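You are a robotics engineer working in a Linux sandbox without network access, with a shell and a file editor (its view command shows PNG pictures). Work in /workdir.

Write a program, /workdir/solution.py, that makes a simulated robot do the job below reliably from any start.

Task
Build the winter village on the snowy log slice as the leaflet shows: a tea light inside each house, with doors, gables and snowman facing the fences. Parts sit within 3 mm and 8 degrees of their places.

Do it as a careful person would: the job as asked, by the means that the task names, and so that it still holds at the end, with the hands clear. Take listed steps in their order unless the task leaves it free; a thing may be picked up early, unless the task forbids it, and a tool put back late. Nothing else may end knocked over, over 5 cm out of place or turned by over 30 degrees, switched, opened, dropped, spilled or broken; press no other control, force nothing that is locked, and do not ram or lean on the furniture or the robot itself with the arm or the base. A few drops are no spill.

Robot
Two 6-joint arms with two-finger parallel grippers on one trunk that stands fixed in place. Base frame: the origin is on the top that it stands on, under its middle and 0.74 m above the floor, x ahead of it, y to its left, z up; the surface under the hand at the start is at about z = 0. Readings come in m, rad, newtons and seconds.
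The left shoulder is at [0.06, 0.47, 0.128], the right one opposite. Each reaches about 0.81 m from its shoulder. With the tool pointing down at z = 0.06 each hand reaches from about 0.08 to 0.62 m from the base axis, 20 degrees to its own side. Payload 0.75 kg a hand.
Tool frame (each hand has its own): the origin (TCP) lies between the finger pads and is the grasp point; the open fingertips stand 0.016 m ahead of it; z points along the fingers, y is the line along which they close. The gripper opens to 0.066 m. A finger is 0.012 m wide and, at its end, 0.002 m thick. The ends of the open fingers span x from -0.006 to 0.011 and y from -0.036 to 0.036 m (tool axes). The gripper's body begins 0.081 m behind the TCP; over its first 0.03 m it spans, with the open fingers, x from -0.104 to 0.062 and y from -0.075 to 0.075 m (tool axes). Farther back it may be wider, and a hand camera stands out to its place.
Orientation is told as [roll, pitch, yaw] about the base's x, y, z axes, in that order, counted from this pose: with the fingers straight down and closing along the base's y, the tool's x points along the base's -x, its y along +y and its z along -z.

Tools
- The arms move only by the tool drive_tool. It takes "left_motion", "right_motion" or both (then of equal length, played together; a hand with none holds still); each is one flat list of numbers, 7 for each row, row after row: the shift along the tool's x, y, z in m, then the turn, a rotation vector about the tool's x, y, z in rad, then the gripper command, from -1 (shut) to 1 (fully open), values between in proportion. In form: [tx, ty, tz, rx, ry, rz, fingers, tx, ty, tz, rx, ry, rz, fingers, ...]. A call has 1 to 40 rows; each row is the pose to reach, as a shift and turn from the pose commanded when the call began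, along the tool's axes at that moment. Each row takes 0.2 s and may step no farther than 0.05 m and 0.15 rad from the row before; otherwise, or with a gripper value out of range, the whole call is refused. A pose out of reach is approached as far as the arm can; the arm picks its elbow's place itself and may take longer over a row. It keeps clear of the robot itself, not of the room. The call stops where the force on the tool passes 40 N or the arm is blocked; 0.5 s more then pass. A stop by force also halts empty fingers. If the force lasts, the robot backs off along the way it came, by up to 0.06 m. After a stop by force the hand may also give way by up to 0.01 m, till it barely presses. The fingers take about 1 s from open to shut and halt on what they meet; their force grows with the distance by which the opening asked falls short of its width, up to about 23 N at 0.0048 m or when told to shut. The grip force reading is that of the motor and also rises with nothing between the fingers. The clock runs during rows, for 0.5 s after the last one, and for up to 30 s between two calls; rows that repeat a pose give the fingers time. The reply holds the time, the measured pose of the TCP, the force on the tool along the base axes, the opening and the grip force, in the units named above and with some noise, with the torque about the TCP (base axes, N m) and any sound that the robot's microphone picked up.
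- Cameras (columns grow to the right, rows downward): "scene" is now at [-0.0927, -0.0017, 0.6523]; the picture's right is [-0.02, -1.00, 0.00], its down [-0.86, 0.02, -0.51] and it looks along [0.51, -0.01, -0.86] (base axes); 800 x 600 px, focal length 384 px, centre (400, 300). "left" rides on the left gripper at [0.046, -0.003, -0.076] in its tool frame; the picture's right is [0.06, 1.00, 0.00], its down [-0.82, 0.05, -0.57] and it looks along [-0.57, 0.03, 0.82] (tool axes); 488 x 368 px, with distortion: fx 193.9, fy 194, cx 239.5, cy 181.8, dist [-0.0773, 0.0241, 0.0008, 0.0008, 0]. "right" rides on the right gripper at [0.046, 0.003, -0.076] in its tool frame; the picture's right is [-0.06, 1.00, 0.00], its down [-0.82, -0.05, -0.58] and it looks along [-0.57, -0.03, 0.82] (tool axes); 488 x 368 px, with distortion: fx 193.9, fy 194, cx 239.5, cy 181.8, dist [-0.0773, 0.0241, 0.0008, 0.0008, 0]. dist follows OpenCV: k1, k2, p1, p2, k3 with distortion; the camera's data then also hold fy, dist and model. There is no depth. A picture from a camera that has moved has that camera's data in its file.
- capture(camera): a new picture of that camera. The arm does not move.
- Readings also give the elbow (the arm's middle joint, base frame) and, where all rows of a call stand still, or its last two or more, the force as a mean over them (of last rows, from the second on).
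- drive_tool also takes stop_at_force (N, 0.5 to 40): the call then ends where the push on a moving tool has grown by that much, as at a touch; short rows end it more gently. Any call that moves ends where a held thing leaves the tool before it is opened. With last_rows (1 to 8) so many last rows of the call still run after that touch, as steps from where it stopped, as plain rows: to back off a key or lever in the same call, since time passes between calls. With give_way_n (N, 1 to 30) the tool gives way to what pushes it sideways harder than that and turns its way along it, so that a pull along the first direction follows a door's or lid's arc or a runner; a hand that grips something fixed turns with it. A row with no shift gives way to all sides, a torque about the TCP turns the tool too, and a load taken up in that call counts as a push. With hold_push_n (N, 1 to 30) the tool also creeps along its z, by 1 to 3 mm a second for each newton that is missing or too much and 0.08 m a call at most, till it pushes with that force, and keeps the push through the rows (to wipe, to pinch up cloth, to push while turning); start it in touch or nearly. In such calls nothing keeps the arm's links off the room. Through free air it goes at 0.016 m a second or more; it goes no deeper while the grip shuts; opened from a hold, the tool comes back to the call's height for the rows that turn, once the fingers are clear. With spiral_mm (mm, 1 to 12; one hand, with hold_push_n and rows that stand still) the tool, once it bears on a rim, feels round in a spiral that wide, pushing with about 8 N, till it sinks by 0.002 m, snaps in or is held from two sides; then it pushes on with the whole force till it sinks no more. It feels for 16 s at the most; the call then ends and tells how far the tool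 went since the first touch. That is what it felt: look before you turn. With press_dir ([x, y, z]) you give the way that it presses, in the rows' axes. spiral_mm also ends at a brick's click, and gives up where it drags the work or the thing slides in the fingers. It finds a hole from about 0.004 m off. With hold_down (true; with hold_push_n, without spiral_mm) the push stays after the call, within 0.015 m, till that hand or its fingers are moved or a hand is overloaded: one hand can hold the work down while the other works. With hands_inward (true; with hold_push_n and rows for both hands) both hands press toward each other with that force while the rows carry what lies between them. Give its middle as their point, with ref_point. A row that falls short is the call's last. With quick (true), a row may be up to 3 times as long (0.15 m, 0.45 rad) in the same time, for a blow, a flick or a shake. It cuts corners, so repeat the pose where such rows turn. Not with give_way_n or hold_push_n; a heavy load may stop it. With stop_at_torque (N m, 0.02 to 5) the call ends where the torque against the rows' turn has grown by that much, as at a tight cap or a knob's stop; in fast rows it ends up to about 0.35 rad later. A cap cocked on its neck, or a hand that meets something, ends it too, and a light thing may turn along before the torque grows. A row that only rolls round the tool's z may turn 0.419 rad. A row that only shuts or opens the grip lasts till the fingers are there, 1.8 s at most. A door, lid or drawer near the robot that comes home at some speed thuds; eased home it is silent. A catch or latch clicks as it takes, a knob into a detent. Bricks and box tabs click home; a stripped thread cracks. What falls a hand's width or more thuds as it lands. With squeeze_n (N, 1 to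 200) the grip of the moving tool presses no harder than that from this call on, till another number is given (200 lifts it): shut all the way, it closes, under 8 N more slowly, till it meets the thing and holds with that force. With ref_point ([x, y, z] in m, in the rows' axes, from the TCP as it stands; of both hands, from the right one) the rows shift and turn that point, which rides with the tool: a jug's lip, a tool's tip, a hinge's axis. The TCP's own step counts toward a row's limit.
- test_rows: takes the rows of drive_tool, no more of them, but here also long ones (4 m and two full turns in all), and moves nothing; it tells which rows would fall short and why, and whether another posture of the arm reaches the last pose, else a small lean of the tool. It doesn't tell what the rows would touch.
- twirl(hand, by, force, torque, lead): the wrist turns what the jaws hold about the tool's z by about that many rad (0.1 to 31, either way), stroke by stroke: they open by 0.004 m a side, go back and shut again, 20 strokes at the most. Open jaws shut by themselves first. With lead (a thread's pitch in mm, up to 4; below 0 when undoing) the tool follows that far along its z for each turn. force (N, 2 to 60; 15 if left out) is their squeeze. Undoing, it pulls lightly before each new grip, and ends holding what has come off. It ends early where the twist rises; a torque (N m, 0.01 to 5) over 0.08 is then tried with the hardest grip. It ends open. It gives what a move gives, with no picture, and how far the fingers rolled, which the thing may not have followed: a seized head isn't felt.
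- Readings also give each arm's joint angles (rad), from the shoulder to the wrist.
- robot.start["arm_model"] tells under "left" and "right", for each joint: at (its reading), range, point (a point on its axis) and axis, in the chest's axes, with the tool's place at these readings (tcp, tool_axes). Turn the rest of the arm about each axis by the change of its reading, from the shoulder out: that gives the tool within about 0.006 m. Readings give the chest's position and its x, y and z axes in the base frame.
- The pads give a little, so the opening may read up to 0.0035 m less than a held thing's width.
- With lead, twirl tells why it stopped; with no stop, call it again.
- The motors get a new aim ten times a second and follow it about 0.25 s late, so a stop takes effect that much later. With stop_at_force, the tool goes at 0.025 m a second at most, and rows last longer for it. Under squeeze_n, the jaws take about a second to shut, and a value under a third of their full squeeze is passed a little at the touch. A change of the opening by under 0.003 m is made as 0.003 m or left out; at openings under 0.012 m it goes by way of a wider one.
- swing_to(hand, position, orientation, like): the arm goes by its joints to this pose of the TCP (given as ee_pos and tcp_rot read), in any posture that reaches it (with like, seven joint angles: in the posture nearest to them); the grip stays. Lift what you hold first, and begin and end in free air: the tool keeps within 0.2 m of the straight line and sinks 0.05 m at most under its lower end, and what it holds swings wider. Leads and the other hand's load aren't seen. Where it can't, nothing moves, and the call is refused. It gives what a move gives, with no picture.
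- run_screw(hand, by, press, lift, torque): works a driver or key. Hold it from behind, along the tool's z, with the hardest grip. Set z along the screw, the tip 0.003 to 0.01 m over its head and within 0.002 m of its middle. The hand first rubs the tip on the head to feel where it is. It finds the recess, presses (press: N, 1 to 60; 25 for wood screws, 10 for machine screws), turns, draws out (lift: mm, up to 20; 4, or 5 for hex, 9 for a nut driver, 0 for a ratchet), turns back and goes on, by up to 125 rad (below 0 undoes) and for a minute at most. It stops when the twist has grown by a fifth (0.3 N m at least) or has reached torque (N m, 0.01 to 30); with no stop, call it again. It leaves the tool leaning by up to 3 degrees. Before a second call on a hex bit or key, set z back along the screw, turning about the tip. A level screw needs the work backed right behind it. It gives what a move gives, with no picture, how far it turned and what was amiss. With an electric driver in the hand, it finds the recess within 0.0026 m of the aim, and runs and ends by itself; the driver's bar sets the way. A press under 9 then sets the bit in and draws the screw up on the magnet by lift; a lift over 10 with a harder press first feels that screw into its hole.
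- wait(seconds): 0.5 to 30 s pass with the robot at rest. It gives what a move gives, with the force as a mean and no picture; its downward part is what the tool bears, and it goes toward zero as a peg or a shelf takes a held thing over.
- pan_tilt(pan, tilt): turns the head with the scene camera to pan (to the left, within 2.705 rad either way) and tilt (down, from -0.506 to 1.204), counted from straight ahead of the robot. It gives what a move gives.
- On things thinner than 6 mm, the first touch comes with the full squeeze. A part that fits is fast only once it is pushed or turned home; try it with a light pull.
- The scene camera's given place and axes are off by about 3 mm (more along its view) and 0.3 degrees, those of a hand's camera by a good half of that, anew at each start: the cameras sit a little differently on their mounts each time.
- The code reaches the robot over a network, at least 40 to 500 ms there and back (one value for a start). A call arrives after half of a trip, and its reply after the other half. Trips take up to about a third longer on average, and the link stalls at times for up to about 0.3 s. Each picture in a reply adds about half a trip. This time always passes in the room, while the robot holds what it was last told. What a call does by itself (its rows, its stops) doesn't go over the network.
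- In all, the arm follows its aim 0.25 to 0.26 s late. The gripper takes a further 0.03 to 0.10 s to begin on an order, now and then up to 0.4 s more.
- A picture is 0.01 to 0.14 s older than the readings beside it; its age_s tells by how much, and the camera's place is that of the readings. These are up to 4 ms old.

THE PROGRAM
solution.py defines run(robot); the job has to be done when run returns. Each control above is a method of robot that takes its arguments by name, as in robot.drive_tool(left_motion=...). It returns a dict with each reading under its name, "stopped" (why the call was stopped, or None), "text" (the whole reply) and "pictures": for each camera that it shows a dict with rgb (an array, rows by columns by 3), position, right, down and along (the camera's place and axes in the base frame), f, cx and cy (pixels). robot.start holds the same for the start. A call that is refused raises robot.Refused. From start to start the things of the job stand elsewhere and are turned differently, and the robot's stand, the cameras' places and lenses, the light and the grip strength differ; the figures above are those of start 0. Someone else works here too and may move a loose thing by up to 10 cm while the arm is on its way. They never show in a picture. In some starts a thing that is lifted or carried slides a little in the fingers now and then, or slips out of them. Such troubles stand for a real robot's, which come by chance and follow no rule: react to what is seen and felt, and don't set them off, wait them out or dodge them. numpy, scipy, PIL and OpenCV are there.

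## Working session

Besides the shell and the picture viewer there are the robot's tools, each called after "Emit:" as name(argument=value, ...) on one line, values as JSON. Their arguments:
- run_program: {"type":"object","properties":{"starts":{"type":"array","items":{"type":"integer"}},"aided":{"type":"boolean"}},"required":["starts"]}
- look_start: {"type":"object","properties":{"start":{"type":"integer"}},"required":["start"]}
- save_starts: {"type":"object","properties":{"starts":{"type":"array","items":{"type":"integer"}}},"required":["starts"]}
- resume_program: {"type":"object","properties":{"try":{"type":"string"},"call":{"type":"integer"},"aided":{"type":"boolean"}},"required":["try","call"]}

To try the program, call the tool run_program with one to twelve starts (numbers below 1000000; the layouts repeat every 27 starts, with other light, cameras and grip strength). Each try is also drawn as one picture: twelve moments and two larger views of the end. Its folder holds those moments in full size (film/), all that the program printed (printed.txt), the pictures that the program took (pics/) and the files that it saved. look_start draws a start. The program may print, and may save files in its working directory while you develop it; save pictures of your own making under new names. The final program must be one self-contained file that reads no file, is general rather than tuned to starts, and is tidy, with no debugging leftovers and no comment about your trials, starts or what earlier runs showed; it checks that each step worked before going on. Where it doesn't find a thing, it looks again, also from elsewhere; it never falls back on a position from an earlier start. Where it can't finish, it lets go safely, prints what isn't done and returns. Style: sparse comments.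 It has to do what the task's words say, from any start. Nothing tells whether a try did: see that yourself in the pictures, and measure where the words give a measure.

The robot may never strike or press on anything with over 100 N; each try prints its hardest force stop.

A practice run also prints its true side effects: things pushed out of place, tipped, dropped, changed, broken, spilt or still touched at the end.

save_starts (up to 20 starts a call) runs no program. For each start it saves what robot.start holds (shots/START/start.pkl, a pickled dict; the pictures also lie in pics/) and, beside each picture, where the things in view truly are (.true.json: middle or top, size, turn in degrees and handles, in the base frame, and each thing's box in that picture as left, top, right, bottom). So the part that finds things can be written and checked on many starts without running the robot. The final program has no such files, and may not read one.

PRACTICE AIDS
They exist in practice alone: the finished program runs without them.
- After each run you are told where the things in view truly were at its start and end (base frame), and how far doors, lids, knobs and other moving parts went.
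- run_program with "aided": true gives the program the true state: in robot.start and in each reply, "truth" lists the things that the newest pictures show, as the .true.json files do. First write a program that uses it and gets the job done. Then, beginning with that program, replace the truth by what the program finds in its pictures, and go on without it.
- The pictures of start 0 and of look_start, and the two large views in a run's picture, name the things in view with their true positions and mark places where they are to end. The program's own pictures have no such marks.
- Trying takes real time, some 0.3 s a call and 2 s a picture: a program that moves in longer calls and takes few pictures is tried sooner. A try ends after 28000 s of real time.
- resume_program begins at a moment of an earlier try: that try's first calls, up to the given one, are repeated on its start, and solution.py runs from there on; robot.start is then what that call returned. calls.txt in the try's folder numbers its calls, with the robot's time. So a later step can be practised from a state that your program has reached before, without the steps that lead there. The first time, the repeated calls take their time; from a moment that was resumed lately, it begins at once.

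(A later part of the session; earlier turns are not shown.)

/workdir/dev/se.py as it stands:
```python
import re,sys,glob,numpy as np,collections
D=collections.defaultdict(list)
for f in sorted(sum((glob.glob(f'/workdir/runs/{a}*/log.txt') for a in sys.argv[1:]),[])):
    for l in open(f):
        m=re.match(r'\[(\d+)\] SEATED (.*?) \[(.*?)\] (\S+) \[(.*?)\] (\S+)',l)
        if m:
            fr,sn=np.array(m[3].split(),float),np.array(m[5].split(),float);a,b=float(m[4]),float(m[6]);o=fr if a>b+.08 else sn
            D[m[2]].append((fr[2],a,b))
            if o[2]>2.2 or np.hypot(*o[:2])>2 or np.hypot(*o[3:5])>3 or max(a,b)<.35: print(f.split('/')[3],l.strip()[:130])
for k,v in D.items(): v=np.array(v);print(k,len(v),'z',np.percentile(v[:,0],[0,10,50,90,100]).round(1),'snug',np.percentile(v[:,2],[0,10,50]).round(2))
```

```bash
cd /workdir && cat src/d_arm.py src/e_space.py
```

```text
# ---------------------------------------------------------------- arms

UPPER_ARM, ELBOW_BEND, FOREARM, WRIST = np.hypot(300, 59.55), np.arctan2(59.55, 300), 300, 199.7
LOWEST = np.array([-3.054, -1.815, .035, -3.054, .25, -3.054]) + .06
HIGHEST = np.array([3.054, 1.2217, 3.107, 3.054, 2.199, 3.054]) - .06
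POINTING_DOWN = np.diag([-1., 1, -1])
JITTER = np.array([1.4, 1.8, 3.5, 2.2, 3.2, 2.5]) / 1000
SHAKE = np.sin(np.arange(1, 12)[:, None] * np.pi / [3, 3, 3, 3, 3, 2] + [0, 0, 0, 0, 1.57, 0]) * [3, 0, 0, 8, 12, 11] / 1000
SHOULDER, WRIST_PITCH = np.eye(6)[[1, 4]]
CALIBRATION_SPREAD = np.r_[np.array([1.2, .8, .8, 3, 1.5, 4]) * DEG, spread(2, 2, 2, .2, .2, .2), 5, 5, 2]


class Setback(Exception):
    """A step did not go as planned; the job looks again and goes on from what it finds."""


def wrap(a):
    return (a + np.pi) % (2 * np.pi) - np.pi


def forward(shoulder, q):
    q = np.moveaxis(q, -1, 0)
    waist = shift(shoulder) @ turn(Z, q[0])
    elbow = waist @ turn(Y, q[1] + ELBOW_BEND) @ shift(UPPER_ARM * Z) @ turn(Y, q[2] - ELBOW_BEND)
    return elbow @ shift(FOREARM * Z) @ turn(Z, q[3]) @ turn(Y, q[4]) @ turn(Z, q[5]) @ shift(WRIST * Z)


def inverse(shoulder, T):
    """Joint angles, elbow up; NaN beyond reach."""
    x, y, z = np.moveaxis(point(T, -WRIST * Z) - shoulder, -1, 0)
    c = (x * x + y * y + z * z - UPPER_ARM ** 2 - FOREARM ** 2) / (2 * UPPER_ARM * FOREARM)
    bend = np.arccos(np.clip(c, -1, 1))
    waist = np.arctan2(y, x)
    lean = np.arctan2(np.hypot(x, y), z) - np.arctan2(FOREARM * np.sin(bend), UPPER_ARM + FOREARM * np.cos(bend))
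    M = inv(turn(Z, waist) @ turn(Y, lean + bend)) @ T
    q = np.stack([waist, lean - ELBOW_BEND, bend + ELBOW_BEND, np.arctan2(M[..., 1, 2], M[..., 0, 2]), tilt_of(M),
                  np.arctan2(M[..., 2, 1], -M[..., 2, 0])], -1)
    return np.where((abs(c) < .96)[..., None], q, np.nan)


def leeway(q):
    """How far the joints are from their limits, and the hand's back from the forearm."""
    wrist = np.interp(abs(q[..., 5]), (2.4, 2.8), (2.07, 1.8)) - q[..., 4]
    return np.minimum(np.minimum(q - LOWEST, HIGHEST - q).min(-1), wrist)


def sag(q):
    """How far gravity moves each joint from its aim."""
    return np.array([0, .02 * np.sin(q[1] + ELBOW_BEND) + .007 * np.sin(q[1] + q[2] + q[4]), 0, 0, 0, 0])


def friction(q):
    """How far each joint's aim has to lead it before it moves."""
    load = np.sin(q[1] + ELBOW_BEND) + .7 * np.sin(q[1] + q[2]) + .3 * np.sin(q[1] + q[2] + q[4])
    return np.array([2.3, 8 + 8.5 * max(load, 0), 5.5, 3, 4.5, 3]) / 1000


def camera_pose(picture):
    u, _, v = np.linalg.svd(np.array([picture['right'], picture['down'], picture['along']]).T)
    return pose(u @ v, np.array(picture['position']) * 1000)


class Arm:
    def __init__(self, robot, name):
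        self.robot, self.name, self.side = robot, name, 1 if name == 'left' else -1
        self.shoulder = np.array([60, 470 * self.side, 128.1])
        self.errors, self.tint = np.zeros(len(CALIBRATION_SPREAD)), None
        self.opening, self.held, self.awkward = OPEN, None, []
        self.read(robot.start)
        self.mount = inv(forward(self.shoulder, self.q)) @ camera_pose(robot.start['pictures'][name])
        self.aim = self.q - sag(self.q)

    def read(self, reply):
        R = Rotation.from_euler('xyz', reply[self.name + '_tcp_rot']).as_matrix() @ POINTING_DOWN
        exact = inverse(self.shoulder, pose(R, np.array(reply[self.name + '_ee_pos']) * 1000))
        q = np.delete(reply[self.name + '_joint angles'], 2) * [-self.side, 1, 1, -self.side, 1, -self.side]
        self.q = exact if abs(exact - q).max() < .005 else q
        self.width, self.push = reply[self.name + '_grip_width'] * 1000, reply[self.name + '_wrist_force'][2]

    def tool(self, q=None, errors=None):
        """Where the tool truly is at these joint readings."""
        errors = self.errors if errors is None else errors
        return forward(self.shoulder + errors[12:15], (self.q if q is None else q) + errors[:6])

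    def camera(self, q=None, errors=None):
        errors = self.errors if errors is None else errors
        return self.tool(q, errors) @ self.mount @ from_twist(errors[6:12])

    def joints(self, T, least_leeway=0):
        q = wrap(inverse(self.shoulder + self.errors[12:15], T) - self.errors[:6])
        return np.where(leeway(q)[..., None] > least_leeway, q, np.nan)

    def calibrate(self, sightings):
        """Fits the errors of the joints and the mount to sightings: readings, the camera's true pose, and how well that is known."""
        q, T, seen = (np.array(a) for a in zip(*sightings))
        doubt = np.linalg.inv(seen / 4 + np.diag(spread(99, 99, 99, 30, 30, 30) ** -2)) + np.diag(spread(.7, .7, .7, .2, .2, .2) ** 2)
        back, weight = inv(T), np.linalg.inv(np.linalg.cholesky(doubt))

        def misfit(errors):
            off = back @ self.camera(q, errors)
            off = np.c_[off[:, :3, 3], Rotation.from_matrix(off[:, :3, :3]).as_rotvec()]
            return np.r_[(weight @ off[..., None]).ravel(), errors / CALIBRATION_SPREAD]

        fit = least_squares(misfit, self.errors, loss='soft_l1', f_scale=1.5, x_scale=CALIBRATION_SPREAD)
        self.errors = fit.x
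        note('cal', self.name, fit.x[:6] / DEG, fit.x[6:9], fit.x[12:], 'res', norm(fit.fun[:-15].reshape(-1, 6)))

    def slack(self):
        """How far each joint's aim pulls ahead of it."""
        return self.aim + sag(self.q) - self.q

    def send(self, aims, touching=False, **options):
        """Plays joint aims as rows of the tool. In free air, what the joints then read corrects the reckoned aim."""
        before, trail = self.q, np.r_[[self.aim], aims]
        for first in range(0, len(aims), 40):
            part = aims[first:first + 40]
            steps = inv(forward(self.shoulder, self.aim)) @ forward(self.shoulder, part)
            rows = np.c_[steps[:, :3, 3] / 1000, Rotation.from_matrix(steps[:, :3, :3]).as_rotvec(),
                         np.full(len(part), 2 * self.opening / OPEN - 1)]
            try:
                reply = self.robot.drive_tool(**{self.name + '_motion': rows.ravel().tolist()}, **options)
            except self.robot.Refused as refusal:
                raise Setback(str(refusal)) from None
            self.read(reply)
            self.aim = part[-1]
            if reply['stopped'] or 'out of reach' in reply['text']:
                self.aim = self.q
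                raise Setback(reply['stopped'] or 'a pose is out of reach')
        if not touching:
            if norm(reply[self.name + '_wrist_force']) > 18:
                raise Setback('the hand has met something')
            limit, way = friction(self.q), np.sign(trail[-1] - trail[-3:][0])
            miss = np.where(way * (self.q - before) > .002, way * limit, np.clip(self.slack(), -limit, limit)) - self.slack()
            chance = JITTER * (2 if abs(self.q - before).max() < .2 else .5)
            self.aim = self.aim + miss - .6 * np.clip(miss, -chance, chance)

    def follow(self, way, step=40, rest=1, **options):
        """Moves through joint readings, leading each joint by its friction."""
        if not np.isfinite(way).all():
            raise Setback('a pose is out of reach')
        aims, before, lead = [self.aim], self.q, np.clip(self.slack(), -friction(self.q), friction(self.q))
        for q in way:
            turned = np.where(abs(q - before) > .0006, np.sign(q - before) * friction(q), lead)
            if abs(turned - lead).max() > .015:
                aims.append(before + .8 * turned - sag(before))
            before, lead = q, turned
            for count in range(1, 200):
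                stretch = np.linspace(aims[-1], q + lead - sag(q), count + 1)
                T = forward(self.shoulder, stretch)
                hops = inv(T[:-1]) @ T[1:]
                if norm(hops[:, :3, 3]).max() < step and Rotation.from_matrix(hops[:, :3, :3]).magnitude().max() < .14:
                    break
            aims += list(stretch[1:])
        self.send(np.array(aims[1:] + aims[-1:] * rest), **options)

    def glide(self, T, step=12, **options):
        """Moves the tool straight to a pose."""
        start = self.tool()
        change = twist(inv(start) @ T)
        way = self.joints(start @ from_twist(np.linspace(0, 1, 2 + int(norm(change[:3]) / 30))[1:, None] * change), -.035)
        if not abs(way - self.q).max() < 1:
            raise Setback('a pose is out of reach')
        self.follow(way, step, **options)

    def jacobian(self, at):
        T = self.tool(self.q + np.r_[np.zeros((1, 6)), 1e-5 * np.eye(6)])
        return offset(T[0], T[1:], at).T / 1e-5

    def settle(self, goal, at, tolerance, tries=5, hovering=False):
        """Brings a point of the tool to where the goal has it, with those joints that spoil least by their jitter.
        When hovering, the shoulder is left to close the gap later. Returns the error that is left."""
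        for tried in range(tries + 1):
            J, error = self.jacobian(at) / tolerance[:, None], offset(self.tool(), goal, at) / tolerance
            options = []
            for used in itertools.product((False, True), repeat=6):
                used, change = np.array(used), np.zeros(6)
                free = used | (np.arange(6) == 1) & hovering
                change[free] = np.linalg.lstsq(J[:, free], error, rcond=None)[0]
                left = error - J @ change
                options.append((left @ left + ((J * JITTER * used) ** 2).sum() + .05 * used.sum(), change * used, left))
            left, change = options[0][2], min(options, key=lambda o: o[0])[1]
            note('settle', left * tolerance / spread(1, 1, 1, 1, 1, 1), change * 1000, self.slack() * 1000)
            if max(norm(left[:2]), abs(left[2:]).max()) < 1 or not change.any() or tried == tries:
                return left * tolerance
            self.follow([self.q + change], 12, rest=0)

    def lower(self, foot, height, depth, force, shakes=()):
        """Lowers a point of the tool to a height and on till it bears with this force, shaking it where it bears early.
        The shoulder alone closes the gap; farther down the wrist keeps the way straight."""
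        J = self.jacobian(foot)[:3]
        drop, sink = SHOULDER / -J[2, 1], np.linalg.lstsq(J * (SHOULDER + WRIST_PITCH), -Z, rcond=None)[0]
        reached = height - point(self.tool(), foot)[2]
        rim = self.aim - self.slack() + friction(self.q) * SHOULDER - reached * drop
        lead = np.sign(sink) * friction(self.q) * WRIST_PITCH
        step = np.clip(force * (J[2, 1] / 500) ** 2, 1.5, 4)
        asked, stuck, shakes = max(reached, 0) + .5, False, list(shakes)
        for _ in range(18):
            asked += 0 if stuck else step
            aim = rim + (asked * sink + lead if reached > 2.5 else asked * drop)
            rows = aim + shakes.pop(0) * SHAKE if stuck else np.linspace(self.aim, aim, 2 + int(max(asked - reached, 0) / 5))[1:]
            self.send(np.r_[rows, [aim]], touching=True)
            before, reached = reached, height - point(self.tool(), foot)[2]
            stuck = self.push > force * (1 if reached - before < step / 2 else 1.6) or asked - reached > 3 + 2 * step
            note('lower', len(rows), asked, reached, self.push, stuck, point(self.tool(), foot)[:2])
            if reached > depth + 1.5 or stuck and (reached > max(depth - 2, 4.5) or not shakes):
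                break
        self.send((self.aim - self.slack())[None], touching=True)

    def grip(self, opening, **options):
        self.opening = min(opening, OPEN)
        self.send(self.aim[None], touching=True, **options)

    def pointing_down(self, x, y, z):
        return self.joints(shift([x, y * self.side, z]) @ pose(POINTING_DOWN))

    def looking(self, target, distance, heading, pitch):
        """The tool's pose from which the camera sees the target just beyond the fingertips."""
        T = turn(Z, heading) @ turn(Y, -pitch) @ pose(POINTING_DOWN)
        return shift(target) @ T @ shift(-self.mount[:3, 3] - np.multiply.outer(distance, unit(Z - .25 * X)))


# ---------------------------------------------------------------- free space

class Relief:
    """The height of whatever stands at each place, also widened by several margins."""
    CELL, CORNER, SHAPE, MARGINS = 1.5, np.array([-90, -720]), (560, 960), (0, 1.5, 3, 4.5, 7.5, 12)

    def __init__(self, heights, overhangs):
        self.heights, self.overhangs = heights, overhangs

    @classmethod
    def of_room(cls, village, leaflet):
        cells = level(np.indices(cls.SHAPE).reshape(2, -1).T * cls.CELL + cls.CORNER, 0)

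        def within(frame, xs, ys):
            x, y, _ = apply(inv(frame), cells).T
            return (x > xs[0]) & (x < xs[1]) & (y > ys[0]) & (y < ys[1])

        base = np.hypot(cells[:, 0] - 60, abs(cells[:, 1]) - 470)
        layers = [within(BOARD_POSE, BOARD_X, BOARD_Y) * BOARD_HEIGHT, *[within(BOARD_POSE, *r) * RACK_HEIGHT for r in RACKS],
                  (norm((apply(inv(village), cells)[:, :2] - [2, 0]) / SLICE_SIZE) < 1) * (BOARD_HEIGHT + SLICE_HEIGHT),
                  within(leaflet, (0, 180), (-170, 170)) * np.minimum(1.73 * (cells[:, 0] - leaflet[0, 3]), 265),
                  within(leaflet, (0, 180), (-212, 212)) * 4, np.interp(base, (58, 60, 109, 110), (220, 95, 95, 0)),
                  (~within(BOARD_POSE, (-999, 340), (-999, 640)) | (norm(cells) < 55)) * 900]
        return cls(np.max(layers, 0).reshape(cls.SHAPE).astype(np.float32), [(leaflet @ SHEET[0], SHEET[1]), WINDOW])

    def index(self, P):
        ij = np.clip((P[..., :2] - self.CORNER) / self.CELL + .5, 0, np.subtract(self.SHAPE, 1)).astype(np.int32)
        return ij[..., 0] * self.SHAPE[1] + ij[..., 1]

    def height(self, P):
        return self.heights.ravel()[self.index(P)]

    def including(self, bodies):
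        heights = self.heights.copy()
        for mesh, T in bodies:
            P = apply(T, mesh.skin)
            np.maximum.at(heights.ravel(), self.index(P), P[:, 2])
        return Relief(cv2.morphologyEx(heights, cv2.MORPH_CLOSE, np.ones((3, 3))), self.overhangs)

    def flooded(self):
        """As if a tall part might stand anywhere."""
        return Relief(np.maximum(self.heights, 110), self.overhangs)

    def shrunk(self):
        return Relief(cv2.erode(self.heights, np.ones((2, 2))) - 2.5, self.overhangs)

    @cached_property
    def widened(self):
        sizes = [2 * round(m / self.CELL) + 1 for m in self.MARGINS]
        return [cv2.dilate(self.heights, cv2.getStructuringElement(cv2.MORPH_ELLIPSE, (k, k))).ravel() for k in sizes]

    def headroom(self, P):
        """For each set of points the least distance from what overhangs the table."""
        gap, far = np.full(P.shape[:-1], 99.), P[..., 0] > 460
        for T, half in self.overhangs:
            gap[far] = np.minimum(gap[far], norm(np.maximum(abs(apply(inv(T), P[far])) - half, 0)))
        return gap.min(-1)

    def clearance(self, P, above):
        """For each set of points the widest margin by which all stay clear, or -1."""
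        at, z = self.index(P), P[..., 2] - above
        margin = np.max([np.where((z > h[at]).all(-1), m, -1) for m, h in zip(self.MARGINS, self.widened)], 0)
        return np.clip(self.headroom(P) - above / 2, -1, margin)

    def room(self, arm, q, opening, above=1.5):
        """How clear the hand stays in each posture; -1 where it touches anything or the arm itself."""
        room = np.full(len(q), -1.)
        ok = np.flatnonzero(leeway(q) > -.05)
        if len(ok):
            q = q[ok]
            T = arm.tool(q)
            hand, wrist = apply(T, HAND_POINTS), point(T, -WRIST * Z)
            elbow = arm.shoulder + point(turn(Z, q[:, 0]) @ turn(Y, q[:, 1] + ELBOW_BEND), UPPER_ARM * Z)
            apart = distance_to(hand[:, HAND_POINTS[:, 2] > -150], arm.shoulder[None], elbow) > 50
            fingers = apply(T, both(FINGER_POINTS, np.broadcast_to(opening, len(room))[ok]))
            forearm = np.linspace(elbow, wrist, 8, axis=1)
            clear = np.minimum(self.clearance(fingers, above), self.clearance(hand, above + 6) - 3)
            room[ok] = np.where(apart & (self.clearance(forearm, 55) > 10), np.maximum(clear, -1), -1)
        return room

    def passable(self, arm, q, need=7):
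        """Whether the hand and what it holds stay that clear in each posture."""
        ok = self.room(arm, q, max(arm.width, arm.opening), 1 + need) >= need
        if arm.held is not None and need and ok.any():
            ok[ok] = self.clearance(apply(arm.tool(q[ok]) @ arm.held.in_hand, arm.held.mesh.corners), 10) >= need
        return ok


def distance_to(P, a, b):
    """The least distance of each set of points from its segment."""
    P, d = P - a[:, None], (b - a)[:, None]
    return norm(P - d * np.clip((P * d).sum(-1) / (d * d).sum(-1), 0, 1)[..., None]).min(1)


def backed(T, distance):
    """The tool's pose drawn back as steeply as its fingers allow."""
    across = T[..., :3, 1]
    return shift(distance * unit(Z - across * across[..., 2:])) @ T


def raised(arm, q, height):
    T = arm.tool(q)
    up = arm.joints(backed(T, height))
    if abs(up - q).max() < .9:
        return up
    return q - SHOULDER * height / max(norm(T[:2, 3] - arm.shoulder[:2]), 300)


def route(arm, goal, relief):
    """Postures that lead to the goal: up, across and down, else by random detours."""
    def clear(a, b, need=7, grace=0, among=relief):
        return among.passable(arm, np.linspace(a, b, 4 + int(abs(b - a) @ [50, 50, 40, 20, 20, 8]))[grace:], need).all()

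    if not np.isfinite(goal).all():
        raise Setback('a pose is out of reach')
    starts, ends = ([[q, raised(arm, q, height)] for height in (0, 20, 45, 75, 110, 150)] for q in (arm.q, goal))
    starts = [way for way in starts if clear(*way, 0, 2)] or starts[:3]
    ends = [way for way in ends if clear(*way, 0)]
    for among in (relief.flooded(), relief):
        for up, down in sorted(np.ndindex(len(starts), len(ends)), key=sum):
            if clear(starts[up][1], ends[down][1], among=among):
                return starts[up][1:] + ends[down][::-1]
    trees, home = (starts[-2:], ends[-2:]), arm.pointing_down(330, 300, 230)
    for attempt in range(400 if ends else 0):
        mine, other = trees[attempt % 2], trees[1 - attempt % 2]
        way = mine[RANDOM.integers(len(mine))]
        q = way[-1] + RANDOM.random() * RANDOM.uniform(.3, 1, 6) * (home - way[-1]) + RANDOM.normal(0, .08, 6)
        if clear(q, q) and clear(way[-1], q, 1 if len(way) == 2 else 7, attempt // 100):
            mine.append(way + [q])
            nearest = min(other, key=lambda way: norm(way[-1] - q) + (len(way) == 2))
            if clear(q, nearest[-1]):
                start, end = (nearest, mine[-1]) if attempt % 2 else (mine[-1], nearest)
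                return start[1:] + end[::-1]
    raise Setback('no free way for the hand')
```

```bash
cd /workdir && cat src/f_grasp.py src/g_scene.py
```

```text
# ---------------------------------------------------------------- grasps

# Into how many equal positions a full turn divides, the squeeze in N, and the tool's best lean and its latitude in degrees.
HANDLING = {'light': (24, 12, 0, 22), 'house': (1, 14, 0, 22), 'roof': (2, 14, 0, 22), 'tower': (4, 14, 0, 22),
            'spire': (4, 14, 0, 22), 'fir': (24, 6, 37, 14), 'lamp': (24, 12, 30, 14), 'snowman': (1, 12, 12, 22),
            'fence': (2, 12, 12, 18)}

# Height of the pads, width, first heading and step between headings of the jaws, least and greatest lean, and a cost.
TRUNK = (8, 16, 0, 15, 82, 180, 6)
GRIPS = {
    'light': [(19.5, 35, 0, 15, 0, 45, 0), (10, 35, 0, 15, 0, 120, 3)],
    'house': [(34, 48, 0, 90, 0, 45, 0), (25, 48, 0, 90, 0, 180, 1)],
    'roof': [(15, 51, 90, 180, 0, 180, 0), (10, 58.6, 0, 180, 0, 180, 6)],
    'tower': [(66, 26, 0, 90, 0, 60, 0), (45, 26, 0, 90, 0, 180, 1)],
    'spire': [(8.5, 29, 0, 90, 0, 120, 0)],
    'green fir': [(28, 35, 0, 15, 0, 120, 0), TRUNK],
    'teal fir': [(27, 28, 0, 15, 0, 120, 0), TRUNK],
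    'lamp': [(62, 16, 0, 15, 0, 120, 0)],
    'snowman': [(23.5, 25.4, 0, 15, 0, 120, 0), (46, 18.6, 0, 15, 0, 45, 1.5)],
    'fence': [(21, 56, 0, 180, 0, 120, 0), (24, 4, 90, 180, 0, 180, 6)],
}

# How far from upright a part rests on its side, where that is not a right angle.
LYING = {'fir': 104, 'snowman': 97, 'spire': 107}
APPROACH = 45


class Part:
    def __init__(self, kind, T):
        self.kind, self.family, self.mesh, self.T = kind, kind.split()[-1], MESHES[kind], T
        self.symmetry, self.squeeze, self.lean, self.latitude = HANDLING[self.family]
        self.round = self.symmetry == 24 or kind == 'snowman'
        self.faint = self.family in ('fir', 'lamp', 'snowman', 'fence')
        self.views, self.rested, self.oriented, self.doubts = [], [], self.symmetry > 1, 0
        self.in_hand = self.as_taken = self.width = None

    @property
    def body(self):
        return self.mesh, self.T

    @property
    def centre(self):
        return point(self.T, self.mesh.centre)

    @property
    def upright(self):
        return self.T[2, 2] > .9995

    def grasps(self):
        """The tool's poses in the part's frame, the widths held and their costs. What lies may be taken by the very tips."""
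        found = [(turn(Z, heading * DEG) @ shift(height * Z) @ turn(Y, -lean * DEG) @ pose(POINTING_DOWN) @ shift(-PAD - short * Z),
                  width, cost + .8 * short)
                 for height, width, first, step, least, most, cost in GRIPS.get(self.kind) or GRIPS[self.family]
                 for heading in range(first, 360, step) for lean in np.arange(-most, most + 1, 7.5) if abs(lean) >= least
                 for short in ((0, 5) if self.T[2, 2] < .5 else (0,))]
        return (np.array(a) for a in zip(*found))

    def blindness(self, grasps):
        """A cost for grasps in which the hand's camera sees the foot, or the snowman's nose, less well."""
        off = abs(np.arctan2(-grasps[:, 2, 0], -grasps[:, 2, 2]) / DEG - self.lean)
        return (off / self.latitude) ** 2 / (1 + off / 50) + 1.5 * (self.family == 'snowman') * (1 + grasps[:, 0, 0])


def differ(A, B, part):
    """Whether two poses of a part are too far apart for one plan."""
    change = offset(np.eye(4), inv(A) @ B, part.mesh.centre)
    return norm(change[:3]) > 8 or norm(change[3:6 - part.round]) > 9 * DEG


def posture_cost(arm, T, relief):
    """How awkward each of the tool's poses is, with the way to it, and the joints for it."""
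    cost, q = np.full(len(T), np.inf), np.full((len(T), 6), np.nan)
    ok = np.flatnonzero((T[:, 2, 2] < -.45) & (abs(T[:, 2, 1]) < .75))
    if len(ok):
        q[ok], back = arm.joints(T[ok]), arm.joints(backed(T[ok], APPROACH))
        near = np.minimum(leeway(q[ok]), leeway(back) + .05)
        bent = np.minimum(q[ok, 2], back[:, 2]) - ELBOW_BEND
        cost[ok] = (3 * (1 + T[ok, 2, 2]) + 2 * T[ok, 2, 1] ** 2 + 4 * np.exp(-near / .08) + 12 * np.exp(-(bent - .28) / .1)
                    + 3 * np.exp(-(q[ok, 4] - .25) / .2) + .05 * q[ok, 5] ** 2)
        cost[ok] += sum(2.5 * np.exp(-(norm(q[ok] - failed) / .4) ** 2) for failed in arm.awkward)
        cost[ok[~(abs(back - q[ok]).max(1) < .7)]] = np.inf
        far = np.flatnonzero((cost < np.inf) & (T[:, 0, 3] > 440))
        cost[far[relief.headroom(apply(backed(T[far], APPROACH), HAND_POINTS)) < 9]] = np.inf
    return cost, q


def openings(arm, q, widths, relief, spares):
    """A cost for how tight each posture is, and the best opening for it."""
    costs = []
    for spare in spares:
        spare = np.minimum(spare, OPEN - widths)
        room = relief.room(arm, q, widths + spare, .5)
        costs.append((np.where(room < 0, np.inf, 5 / (1 + abs(room)) + 12 / spare), widths + spare))
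    costs = np.array(costs)
    return costs[costs[:, 0].argmin(0), :, np.arange(len(q))].T


class Plan:
    """The cheapest way for one of the arms to take a part, or to keep its hold, and bring it to one of the targets."""

    def __init__(self, arms, part, targets, extra, relief, limit, final=False):
        self.cost, self.part, self.arm, self.final = limit, part, None, final
        care = 1 if final else .2
        if part.in_hand is not None:
            arm, grasp = next(arm for arm in arms if arm.held is part), inv(part.in_hand)[None]
            width = np.array([min(arm.width + 1, OPEN - 2)])
            self.deliver(arm, grasp, width, width, care * part.blindness(grasp), targets, extra, relief.shrunk())
            return
        grasps, widths, own = part.grasps()
        tips = apply(part.T @ grasps, both(FINGER_TIP, widths + 8))
        own = own + care * part.blindness(grasps) + 6 * np.exp(-np.maximum(tips[..., 2] - relief.height(tips), 0).min(1) / 2)
        for arm in arms:
            cost, q = posture_cost(arm, part.T @ grasps, relief)
            ok = np.flatnonzero(cost + own < self.cost)
            tight, opening = openings(arm, q[ok], widths[ok], relief, (8, 12, 22))
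            cost = (cost + own)[ok] + tight
            ok, cost, opening = (a[cost < self.cost] for a in (ok, cost, opening))
            self.deliver(arm, grasps[ok], widths[ok], opening, cost, targets, extra, relief)

    def deliver(self, arm, grasps, widths, opening, cost, targets, extra, relief):
        there, q = posture_cost(arm, (targets[:, None] @ grasps).reshape(-1, 4, 4), relief)
        total = (there.reshape(len(targets), len(grasps)) + cost + extra[:, None]).ravel()
        order = np.argsort(total)[:4000]
        for batch in np.array_split(order, 1 + len(order) // 150):
            if not len(batch) or total[batch[0]] + 1.2 >= self.cost:
                break
            tight, release = openings(arm, q[batch], widths[batch % len(grasps)], relief, (6, 9, 14))
            i = (total[batch] + tight).argmin()
            if total[batch[i]] + tight[i] < self.cost:
                target, n = divmod(batch[i], len(grasps))
                self.cost, self.arm, self.target = total[batch[i]] + tight[i], arm, targets[target]
                self.grasp, self.width, self.opening, self.release = grasps[n], widths[n], opening[n], release[i]


def free_spots(relief, clutter, radius, count):
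    """Level, empty places on either side, well apart and within easy reach, and a cost for each."""
    heights = relief.heights
    steps = cv2.morphologyEx(heights, cv2.MORPH_GRADIENT, np.ones((3, 3))) > 1
    space = cv2.distanceTransform(np.uint8(~steps & (heights <= BOARD_HEIGHT)), cv2.DIST_L2, 5).ravel() * relief.CELL
    taken = cv2.distanceTransform(np.uint8(heights <= RACK_HEIGHT), cv2.DIST_L2, 5).ravel() * relief.CELL
    spots = level(np.mgrid[100:560:10, -480:481:10].reshape(2, -1).T, 0)
    spots[:, 2], at = relief.height(spots), relief.index(spots)
    reach = np.hypot(spots[:, 0] - 60, abs(spots[:, 1]) - 470)
    cost = np.where(space[at] > radius + 6, ((reach - 340) / 110) ** 2 + 6 * np.exp(-(taken[at] - radius) / 25), np.inf)
    cost += .1 * cKDTree(clutter[:, :2]).query_ball_point(spots[:, :2], radius + 25, return_length=True)
    kept, open_ = [], cost < np.inf
    for side in (1, -1) * count:
        here = open_ & (spots[:, 1] * side > 0)
        if here.any():
            kept.append(np.where(here, cost, np.inf).argmin())
            open_ &= norm(spots - spots[kept[-1]]) > 85
    return spots[kept], cost[kept]


def prospects(arms, part, poses, relief):
    """How awkward it would be to take a part from each of these poses so that it can then be stood up."""
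    grasps, _, own = Part(part.kind, poses[0]).grasps()
    ok = (grasps[:, 2, 2] < -.45) & (apply(grasps, HAND.corners)[..., 2].min(1) > 8)
    tools, own = (poses[:, None] @ grasps[ok]).reshape(-1, 4, 4), (own + .6 * part.blindness(grasps))[ok]
    cost = np.minimum(*[posture_cost(arm, tools, relief)[0] for arm in arms])
    ok = np.flatnonzero(cost < np.inf)
    cost[ok[relief.clearance(apply(tools[ok], HAND.corners), 8) < 4]] = np.inf
    return np.min(cost.reshape(len(poses), -1) + own, 1, initial=20)


def resting_poses(arms, part, relief, clutter):
    """Where and how a part can be set down to be taken anew, and the cost that is then still to come."""
    attitudes = [np.eye(4)] * (part.family not in ('lamp', 'fence'))
    if part.T[2, 2] < .5 or not attitudes:
        rolled = np.arctan2(part.T[2, 1], -part.T[2, 0]) * part.round
        attitudes += [turn(Y, LYING.get(part.family, 90) * DEG) @ turn(Z, rolled + k * np.pi / 2)
                      for k in range(0, 4, 1 + (part.symmetry == 2))]
    poses, costs = [], []
    for attitude in attitudes:
        corners, standing = apply(attitude, part.mesh.corners), attitude[2, 2] > .5
        middle = point(attitude, part.mesh.centre) * [1, 1, 0] + corners[:, 2].min() * Z
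        spots, cost = free_spots(relief, clutter, norm((corners - middle)[:, :2]).max(), 5 if standing else 3)
        poses.append((shift(spots)[:, None] @ turn(Z, np.arange(18) * 20 * DEG) @ shift(-middle) @ attitude).reshape(-1, 4, 4))
        costs.append(np.repeat(cost, 18) + (6 if standing else 17 + prospects(arms, part, poses[-1], relief)))
    poses = np.concatenate(poses)
    in_vain = sum((norm(poses[:, :3, 3] - T[:3, 3]) < 150) & (poses[:, :3, 2] @ T[:3, 2] > .85) for T in part.rested if T[2, 2] < .5)
    return poses, np.concatenate(costs) + 8 * in_vain


# ---------------------------------------------------------------- what is known of the table

CLOSE, SIGHTING = (4, 2.5, 1.3, .8), spread(1.5, 1.5, .7, .2, .2, .5)

# The leaflet's steps: the part, its recess, the step that it stands on, and the heights of the rim and of its seat.
STEPS = (
    *[('tea light', colour, None, -6, -10) for colour in ('red', 'white', 'blue')],
    *[(colour + ' house', colour, None, 0, -6) for colour in ('red', 'white', 'blue')],
    *[(colour + ' roof', colour, 3 + i, 46, 39.8) for i, colour in enumerate(('red', 'white', 'blue'))],
    ('tower', 'tower', None, 0, -10), ('spire', 'tower', 9, 90.5, 83),
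    ('green fir', 'back', None, 0, -10), ('green fir', 'left', None, 0, -10), ('teal fir', 'right', None, 0, -10),
    ('lamp', 'lamp', None, 0, -10), ('snowman', 'snowman', None, 0, -10),
    ('fence', 'left slot', None, 0, -10), ('fence', 'right slot', None, 0, -10),
)


def levelled(T):
    return shift([*T[:2, 3], BOARD_HEIGHT + SLICE_HEIGHT]) @ turn(Z, yaw_of(T))


class Scene:
    """The poses of the slice and of the parts, and which steps are built."""

    def __init__(self):
        self.village = BOARD_POSE @ shift([-2, 0, BOARD_HEIGHT + SLICE_HEIGHT])
        self.leaflet = LEAFLET_POSE
        self.ground = Relief.of_room(self.village, self.leaflet)
        self.parts, self.built, self.clutter = [], {}, np.zeros((0, 3))

    def slice(self):
        return [(HOLES, self.village), (SLICE, self.village)]

    def fixtures(self):
        return self.slice() + [(BOARD_MESH, BOARD_POSE), (TABLE_MESH, BOARD_POSE), (LEAFLET, self.leaflet)]

    def loose(self):
        return [p for p in self.parts if p not in self.built.values()]

    def bodies(self, *without):
        return [p.body for p in self.parts if p not in without] + [(SLICE, self.village), (BOARD_MESH, BOARD_POSE)]

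    def relief(self, without=None):
        return self.ground.including([p.body for p in self.parts if p is not without and p.in_hand is None])

    def seat(self, index):
        """The pose in which a step's part is to end, and how far below the rim that is."""
        _, recess, under, rim, seat = STEPS[index]
        base = self.village @ shift([*RECESSES[recess][0], 0]) if under is None else self.built[under].T
        return base @ shift(seat * Z), rim - seat

    def seats(self, index, part):
        return self.seat(index)[0] @ turn(Z, np.arange(part.symmetry) * 2 * np.pi / part.symmetry)

    def forget(self, part):
        self.parts.remove(part)
        self.built = {i: p for i, p in self.built.items() if p is not part}
        self.built = {i: p for i, p in self.built.items() if STEPS[i][2] is None or STEPS[i][2] in self.built}

    def move_village(self, T):
        for part in self.built.values():
            part.T = rigid(T @ inv(self.village) @ part.T)
        self.village = rigid(T)

    def fit_village(self, views, sigma, widths=CLOSE):
        """Fits the slice and what is built on it to the views. Returns the share of edges that they confirm."""
        def joined():
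            return self.slice() + [p.body for p in self.built.values()]

        self.move_village(levelled(self.village))
        others = [p.body for p in self.loose()]
        self.move_village(refine(joined(), views, sigma, self.village, others, widths)[0] @ self.village)
        return np.divide(*agreement(joined(), views, others))

    def find_village(self, views):
        """Looks for the slice where it was, and else all around."""
        before, sigma = levelled(self.village), spread(4, 4, .05, .02, .02, 3)
        tried = [(self.fit_village(views, sigma), self.village)]
        if tried[0][0] < .5:
            best = climb(lambda v: evidence(SLICE, before @ from_twist(v), views), spread(60, 60, 0, 0, 0, 20), 8)
            for change in RANDOM.standard_normal((12, 6)) * spread(3, 3, 0, 0, 0, 5):
                self.move_village(before @ from_twist(best + change))
                tried.append((self.fit_village(views, 2 * sigma, (7, *CLOSE)), self.village))
        share, T = max(tried, key=lambda t: t[0])
        note('find village', share, T)
        self.move_village(T if share > .35 else before)
        if share <= .35:
            raise Setback('the log slice is not to be seen')
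        self.ground = Relief.of_room(self.village, self.leaflet)

    def find_leaflet(self, view):
        """Its margins are brighter than the table beside them."""
        def brightness(y):
            margins = np.array([(0, side * y, height) for side in (-1, 1) for height in range(10, 100, 5)])
            at = view.index(view.pixels(apply(inv(view.T) @ places @ LEAFLET_LEAN, margins)))
            return np.log(view.grey[..., 1].ravel()[at] + 20).sum(1)

        places = LEAFLET_POSE @ shift(np.arange(-250, 251)[:, None] * Y)
        self.leaflet = places[sum(brightness(215 - d) - brightness(215 + d) for d in (3, 6, 9)).argmax()]

    def register(self, view):
        """Corrects a view's pose by the slice."""
        M = refine(self.slice(), [view], SIGHTING, self.village, [p.body for p in self.parts], CLOSE)[0]
        view.T = inv(M) @ view.T

    def refit(self, part, views, sigma, widths=CLOSE, start=None):
        """A part's pose as the views have it near the known one, the share of edges confirmed, and their length."""
        others, T = self.bodies(part), part.T if start is None else start
        T = refine([(part.mesh, T)], views, sigma, None, others, widths)[0] @ T
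        if part.family == 'snowman' and part.oriented:
            T = refine([(part.mesh, T)], views, spread(.2, .2, .1, .1, .1, 8), T, others, CLOSE[1:])[0] @ T
        found, due = agreement([(part.mesh, T)], views, others)
        return T, found / due, due

    def seated(self, index, part, views):
        """Whether the views show the part in this step's seat. Its pose is corrected either way."""
        free, share, _ = self.refit(part, views, spread(1, 1, 3, 2.5, 2.5, 3))
        seat = part.T = max(self.seats(index, part), key=lambda T: np.trace(inv(T) @ free))
        snug, snug_share, _ = self.refit(part, views, spread(.3, .3, .2, .3, .3, 1), CLOSE[1:])
        part.T = free if share > snug_share + .08 else snug
        off = offset(seat, part.T, part.mesh.centre)
        note('SEATED', part.kind, offset(seat, free, part.mesh.centre) / spread(1, 1, 1, 1, 1, 1), share, offset(seat, snug, part.mesh.centre) / spread(1, 1, 1, 1, 1, 1), snug_share, views[-1], [part.body], self.bodies(part))
        return (max(share, snug_share) > (.22 if part.faint else .35) and norm(off[:2]) < 3
                and off[2] < .55 * self.seat(index)[1] + .5 and norm(off[3:5 + (part.symmetry < 24)]) < 4.5 * DEG)

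    def update(self, views):
        """Keeps the parts that the views still show in their places, and searches for the others."""
        self.find_village(views)
        for part in [p for p in self.parts if p.in_hand is None]:
            T, share, due = self.refit(part, views, spread(1, 1, .3, .3, .3, 2), (2, 1.3, .8))
            note('keep', part.kind, share, due)
            if due > 20 and share < .25:
                self.forget(part)
            elif part in self.loose():
                part.T = T
        for index, part in list(self.built.items()):
            uppermost = not any(STEPS[i][1] == STEPS[index][1] for i in self.built if i > index)
            if uppermost and part.doubts < 2 and not self.seated(index, part, views):
                part.doubts += 1
                del self.built[index]
        for view in views:
            for body in self.slice()[:1] + self.bodies() + [(LEAFLET, self.leaflet)]:
                view.explain(*body)
            table, leaflet = (view.cover(apply(T, mesh.quads)) for mesh, T in self.fixtures()[-2:])
            view.known[(~table | leaflet | view.cover(ARM_BASES.quads)).ravel()] = 255
        missing = Counter(step[0] for step in STEPS) - Counter(p.kind for p in self.parts)
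        for kind, T in find(missing.elements(), views, self.bodies(), self.ground):
            self.parts.append(Part(kind, T))
            note('found', kind, T)
        self.clutter = occupied(views, table_spots(self.ground, 6))
        note('clutter', len(self.clutter))
        for part in self.parts:
            part.views = [v for v in views if v.shows(part.centre[None])[0]]
```

```bash
cd /workdir && cat dev/h3.py; echo ------; cat dev/h4.py; echo -----; cat dev/ch.py; ls dev/cache* /tmp/*.pkl 2>/dev/null | head -40
```

```text
from ch import *
import sys
O={o['id']:o for i in (0,1) for o in pickle.load(open(f'/workdir/cache/h1_{i}.out','rb'))};I=[]
for a in sys.argv[1:]:
    run,ns=a.split(':');lo,hi=(map(int,ns.split('-')) if '-' in ns else (int(ns),)*2)
    for e in allev(run.replace('.','_start')):
        if lo<=e['n']<=hi and e['me'] is not None:
            sc,p=mkscene(e);T=O[e['id']]['C'][0][0] if e['id'] in O else p.T
            I.append(tag(draw(mkview(e),[(p.mesh,T)],sc.bodies(p),n=330,gain=1.7,r=p.mesh.radius*1.4),e['id']+e['who'][0]))
sheet(I,5)
------
from ch import *
import sys,collections
def detail(v):
    g=np.log(v.grey.sum(2)+60);return (cv2.GaussianBlur(g,(0,0),.8)-cv2.GaussianBlur(g,(0,0),2)).ravel()
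O={o['id']:o for i in (0,1) for o in pickle.load(open(f'/workdir/cache/h1_{i}.out','rb'))};S=collections.defaultdict(list)
for f in sorted(glob.glob('/workdir/cache/0*.pkl')):
  prev=None
  for e in allev(f.split('/')[-1][:-4]):
    if e['id'] not in O: prev=None;continue
    sc,p=mkscene(e);v=View(e['pic'],e['cam'],[apply(e['tool'],both(FINGER.quads,e['width']))]);d=detail(v)
    if prev and e['who'][1]!='pick':
        at=prev[1];S[p.family].append((np.corrcoef(d[at],prev[0][at])[0,1],e['id']))
    prev=d,np.flatnonzero(cv2.erode(np.uint8(v.cover(apply(O[e['id']]['C'][0][0],p.mesh.solid))),np.ones((5,5)))*v.free)
for k,v in S.items(): print(k,len(v),np.percentile([a for a,_ in v],[2,10,25,50,75]))
print([(round(float(a),2),b) for a,b in S['fir'] if a<.4 or b.startswith('019.5:4')])
-----
from dv import *
def events(run): return pickle.load(open(f'/workdir/cache/{run}.pkl','rb'))
def allev(pat='*'):
    out=[]
    for f in sorted(glob.glob(f'/workdir/cache/{pat}.pkl')):
        for e in pickle.load(open(f,'rb')):
            e['run']=f.split('/')[-1][:-4];e['id']=e['run'].replace('_start','.')+':'+str(e['n']);e['kind']=e['parts'][e['me']][0] if e['me'] is not None else '';out.append(e)
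    return out
def mkview(e):
    v=View(e['pic'],e['cam'],[apply(e['tool'],both(FINGER.quads,e['width']))]);v.classify(e['tint']);return v
_S=Scene()
def mkscene(e):
    import copy
    s=copy.copy(_S);s.village=e['village'];s.parts=[Part(k,T) for k,T in e['parts']];s.built={i:s.parts[j] for i,j in e['built'].items()}
    return s,(s.parts[e['me']] if e['me'] is not None else None)
def sheet(I,n=6,name='ov'):
    I=list(I);n=min(n,len(I));I+=[I[0]*0]*(-len(I)%n)
    cv2.imwrite(f'/workdir/pics/{name}.jpg',np.vstack([np.hstack(I[i:i+n]) for i in range(0,len(I),n)])[...,::-1])
def tag(im,t): cv2.putText(im,t,(3,14),0,.45,(255,255,0),1);return im
def loadsv(run):
    d=pickle.load(open(f'/workdir/cache/sv/{run}.pkl','rb'));V=[]
    for p in d['views']:
        v=View(p,p['T']);v.free=p['free'];v.classify(p['tint']);V.append(v)
    s=Scene();s.village,s.leaflet=d['village'],d['leaflet'];s.ground=Relief.of_room(s.village,s.leaflet)
    return s,V,d
/tmp/B1.pkl
/tmp/L.pkl
/tmp/ba.pkl
/tmp/cal.pkl
/tmp/found0.pkl
/tmp/found13.pkl
/tmp/found17.pkl
/tmp/found23.pkl
/tmp/found7.pkl
/tmp/found8.pkl
/tmp/gt_009_start0.pkl
/tmp/gt_009_start13.pkl
/tmp/gt_009_start17.pkl
/tmp/gt_009_start23.pkl
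/tmp/gt_009_start7.pkl
/tmp/gt_009_start8.pkl
/tmp/route_017_start0.pkl
/tmp/route_017_start3.pkl
/tmp/route_017_start7.pkl
/tmp/route_018_start17.pkl
/tmp/sv_009_start0.pkl
/tmp/sv_009_start13.pkl
/tmp/sv_009_start17.pkl
/tmp/sv_009_start23.pkl
/tmp/sv_009_start7.pkl
/tmp/sv_009_start8.pkl
dev/cache.py
dev/cache2.py
```

```bash
cd /workdir && cat dev/h1.py | head -70; echo ------; cat dev/rec.py; cat dev/x3.py; cat dev/r.sh; df -h /workdir | tail -1
```

```text
from ch import *
import sys
lib.note=lambda *a:None
def fill(mesh,T,view):
    at=np.flatnonzero(view.cover(apply(T,mesh.solid),1))[::3]
    depth,face=view.trace(mesh,T,at);seen=depth<view.depth[at]+2;at=at[seen]
    s,k=view.suits(mesh.material[face[seen]],at),view.known[at]/255
    return np.array([(s*(1-k)).sum(),(k*(1-s)).sum(),((1-k)*(1-s)).sum(),(s*k).sum()])
out=[]
for f in sorted(glob.glob('/workdir/cache/0*.pkl'))[int(sys.argv[1])::2]:
  for e in allev(f.split('/')[-1][:-4]):
    if e['who'][0]!='check_hold' or e['kind']=='fence' and e['run']<'021' or e['width']<1: continue
    sc,part=mkscene(e);view=mkview(e);tool=e['tool'];others,pads,taken=sc.bodies(part),tool@shift(PAD),tool@e['as_taken'];m=part.mesh
    t=time.time();sc.fit_village([view],SIGHTING) if e['who'][1]=='insert' else 0;others=sc.bodies(part)
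    for b in sc.slice()[:1]+others: view.explain(*b)
    def fit(start,sigma,widths):
        T=refine([(m,start)],[view],sigma,pads,others,widths)[0]@start
        return T,agreement([(m,T)],[view],others),fill(m,T,view)
    C=[fit(taken,spread(.7,.5,.5,.7,.7,1),CLOSE[1:]),fit(taken,spread(3,1,4,3,10,3),(6,*CLOSE))]
    starts=likely_poses(m,taken,view,pads,spread(4,1,5,4,25,5))[:5];swings=pads@turn(Y,np.array([-20,-10,10,20])*DEG)@inv(pads)@taken
    C+=[fit(s,spread(3,1,3,3,8,3),CLOSE) for s in (*starts,*swings)]
    out.append(dict(id=e['id'],kind=e['kind'],who=e['who'][1],pads=pads,taken=taken,C=C,due=agreement([(m,taken)],[view],others)[1],t=time.time()-t))
pickle.dump(out,open(f'/workdir/cache/h1_{sys.argv[1]}.out','wb'));print(len(out),np.mean([o['t'] for o in out]))
------

import sys as _sys, pickle as _pickle, time as _time, traceback as _tb, shutil as _sh
_LOG=[]
def _draw(v,bodies,others=(),c=None,r=None,n=240,gain=1.25,dots=True):
    """zoomed overlay about body 0"""
    m,T=bodies[0];P=apply(inv(v.T),point(T,m.centre)[None] if c is None else np.array([c],float))[0]
    uv=v.pixels(P);r=(r or m.radius*1.15)*v.f/max(P[2],20);k=n/2/r
    s=-1 if v.f<300 else 1
    A=np.array([[s*k,0,n/2-s*k*uv[0]],[0,s*k,n/2-s*k*uv[1]]])
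    im=np.clip(cv2.warpAffine(v.rgb*(.6+.4*v.free[...,None]),A,(n,n),flags=cv2.INTER_CUBIC)*gain,0,255).astype(np.uint8)
    if dots:
        C=Contour(v,list(bodies),list(others),2)
        if len(C.P):
            w=C.errors(np.eye(4),.8)[3]
            for u,a in zip(C.uv@A[:,:2].T+A[:,2],w): cv2.circle(im,tuple((u*8).astype(int)),7,(0,255,0) if a>.5 else (255,0,255),-1,cv2.LINE_AA,3)
    return im
def note(*a):
    a=list(a)
    for i,x in enumerate(a):
        if isinstance(x,View):
            import os;os.makedirs('ov',exist_ok=True);im=_draw(x,a[i+1],a[i+2],n=260,r=a[i+1][0][0].radius*1.35);cv2.putText(im,f'{len(_LOG)} {a[0]}',(3,14),0,.5,(255,255,0),1)
            cv2.imwrite(f'ov/{len(_LOG):04d}_{a[0]}.jpg',im[...,::-1]);a=a[:i];break
    def f(x):
        if isinstance(x,np.ndarray) and x.shape==(4,4): return f"<{x[0,3]:.1f} {x[1,3]:.1f} {x[2,3]:.1f} yaw {yaw_of(x)/DEG:.1f} tilt {tilt_of(x)/DEG:.1f}>"
        if isinstance(x,np.ndarray): return '['+' '.join(f'{v:.1f}' for v in x.ravel())+']'
        return f'{x:.2f}' if isinstance(x,(float,np.floating)) else x
    print(f'[{len(_LOG)}]',*map(f,a))
class _Rec:
    def __init__(s,r):
        s._r=r;s.Refused=r.Refused;s.start=r.start;s.f=open('rec.pkl','wb');s.put('start',{},r.start,0)
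    def put(s,n,k,r,dt):
        _pickle.dump((n,k,r,dt),s.f);s.f.flush();_LOG.append(dt)
    def __getattr__(s,n):
        def call(**k):
            t=_time.time()
            try: r=getattr(s._r,n)(**k)
            except s._r.Refused as e: s.put(n,k,str(e),0);raise
            s.put(n,k,r,_time.time()-t);return r
        return call
_main=globals().get('run');_LIMIT=4800
def _watch(t0):
    import os,faulthandler
    n,cpu=-1,0
    while True:
        __import__('threading').Event().wait(5)
        if len(_LOG)!=n: n,cpu=len(_LOG),_time.process_time()
        if _time.process_time()-cpu>240 or _time.time()-t0>_LIMIT:
            print('Error WATCHDOG');faulthandler.dump_traceback(_sys.stdout);os._exit(1)
def run(robot):
    out=_sys.stdout;_sys.stdout=open('log.txt','w',buffering=1);np.set_printoptions(precision=2,suppress=True,linewidth=200);t=_time.time()
    import threading;threading.Thread(target=_watch,args=(t,),daemon=True).start()
    try: _sh.copy('/workdir/solution.py','prog.py')
    except Exception: pass
    try: _main(_Rec(robot))
    except Exception: _tb.print_exc(file=_sys.stdout)
    print('END calls',len(_LOG),'wall',round(_time.time()-t),'in calls',round(sum(_LOG)));_sys.stdout=out
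    print(''.join(open('log.txt').readlines()[-2:]))

PATIENCE=3
_LIMIT=5400
r () 
{ 
    awk -v a=$2 -v b=$3 '{n=substr($1,2)+0} /^\[/{on=(n>=a&&n<=b)} on' runs/$1/log.txt | grep -vE "${4:-keep|^$}" | cut -c1-150
}
/dev/vda        252G  7.7G   74G  10% /
```

```bash
cd /workdir && grep -h "PECK" runs/018*/log.txt runs/019*/log.txt runs/021*/log.txt | python -c "
import sys,re,collections,numpy as np
D=collections.defaultdict(list)
for l in sys.stdin:
    k=re.match(r'\[\d+\] PECK (.*?) \d',l).group(1).split()[-1]
    g=re.findall(r'\[([^\]]*)\]',l);v=list(map(float,g[-1].split()))
    D[k].append(v[2])
for k,v in D.items(): print(k,' '.join(f'{a:.0f}' for a in sorted(v)))
"; python dev/se.py 019 | tail -30
```

```text
light -2 -2 -2 -2 -2 -2 -1 -1 -1 -1 -1 -1 -1 -1 -1 -1 -1 -1 -1 -1 -1 -1 -1 -1 -1 -1 -0 -0 -0 -0 -0 -0 -0 0 0 0 1 1 1
house -2 -1 -1 -0 -0 -0 -0 -0 -0 -0 -0 -0 -0 -0 -0 0 0 0 0 0 0 0 0 0 1 1 1 1 1 1 1 1 1 1 1 1 2 3
roof -0 -0 0 0 0 1 1 1 1 1 1 1 2 2 2 2 2 2 2 2 2 2 2 2 2 2 2 2 2 2 2 2 2 2 3 3 3 3 3 3 3 4 4 5
tower -2 -2 -2 -2 -1 -1 -1 -1 -1 -1 -1 6 8
spire 0 1 1 1 1 2 2 2 2 2 2 2 3 3
fir -2 -2 -1 -1 -0 0 0 0 1 1 1 1 1 1 1 1 1 1 2 2 2 2 2 2 2 3 3 4 4 4 5 9 11 14
lamp -2 -2 -2 -1 -0 -0 -0 -0 0
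snowman -0 -0 -0 -0 0 0 0 0
fence -3 -3 -2 -1 -1 -1 -1 -1 -1 -0 -0 -0 0 0 0 0 0 0 1 1 1 1 1 1 2 2 2 2 3 3 5 6 6 7 7 8 8 9
019_start11 [542] SEATED green fir [1.0 0.4 -0.6 3.2 -3.9 1.4] 0.56 [0.2 0.2 0.1 -0.1 -0.1 0.3] 0.47
019_start17 [388] SEATED spire [0.3 -0.2 0.9 -4.5 -1.9 0.1] 0.11 [0.1 -0.2 -0.0 -0.1 -0.0 -0.3] 0.05
019_start23 [429] SEATED tower [0.9 3.1 -0.5 -0.3 -0.3 1.2] 0.80 [0.5 1.0 -0.2 -0.4 0.1 0.1] 0.46
019_start23 [717] SEATED fence [-0.2 2.5 -1.3 -0.3 1.1 -0.8] 0.32 [-0.1 -0.2 -0.1 0.1 -0.0 0.6] 0.31
019_start5 [497] SEATED green fir [-3.9 -0.7 -0.2 5.2 0.8 1.1] 0.32 [-0.1 -0.0 0.0 -0.0 -0.0 0.0] 0.10
019_start5 [499] SEATED green fir [-11.6 -8.0 -0.2 29.9 -16.1 2.2] 0.21 [-0.1 -0.1 -0.0 -0.0 0.0 0.0] 0.06
019_start5 [501] SEATED green fir [-14.5 0.7 -2.3 8.2 1.3 -0.5] 0.19 [-0.0 -0.1 -0.0 -0.1 -0.0 0.1] 0.06
tea light 31 z [-2.1 -1.6 -0.7 -0.1  0. ] snug [0.52 0.58 0.78]
red house 13 z [-0.6 -0.5 -0.1  0.3  0.5] snug [0.7  0.73 0.76]
white house 12 z [-2.8 -0.7 -0.5 -0.3 -0.2] snug [0.62 0.64 0.68]
blue house 10 z [-0.9 -0.8 -0.4  0.   0.1] snug [0.71 0.71 0.74]
red roof 24 z [0.7 0.8 1.2 2.1 2.5] snug [0.4  0.58 0.6 ]
white roof 24 z [1.2 1.3 1.7 2.1 2.4] snug [0.55 0.58 0.6 ]
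blue roof 24 z [0.7 1.  1.5 1.9 2.3] snug [0.5  0.58 0.62]
tower 10 z [-2.5 -2.1 -1.9 -0.1  3.3] snug [0.31 0.44 0.7 ]
spire 16 z [-0.5 -0.2  0.4  0.9  1.8] snug [0.05 0.52 0.64]
green fir 33 z [-2.3 -0.5  1.3  3.1  3.5] snug [0.06 0.35 0.5 ]
teal fir 14 z [-1.3 -1.1 -0.6  1.8  2.2] snug [0.48 0.52 0.57]
lamp 14 z [-1.2 -0.8 -0.6  0.5  1.1] snug [0.54 0.54 0.59]
snowman 10 z [-0.5 -0.4 -0.2  0.6  1. ] snug [0.46 0.46 0.5 ]
fence 16 z [-4.8 -2.9 -0.6  5.6 10.2] snug [0.31 0.34 0.38]
```

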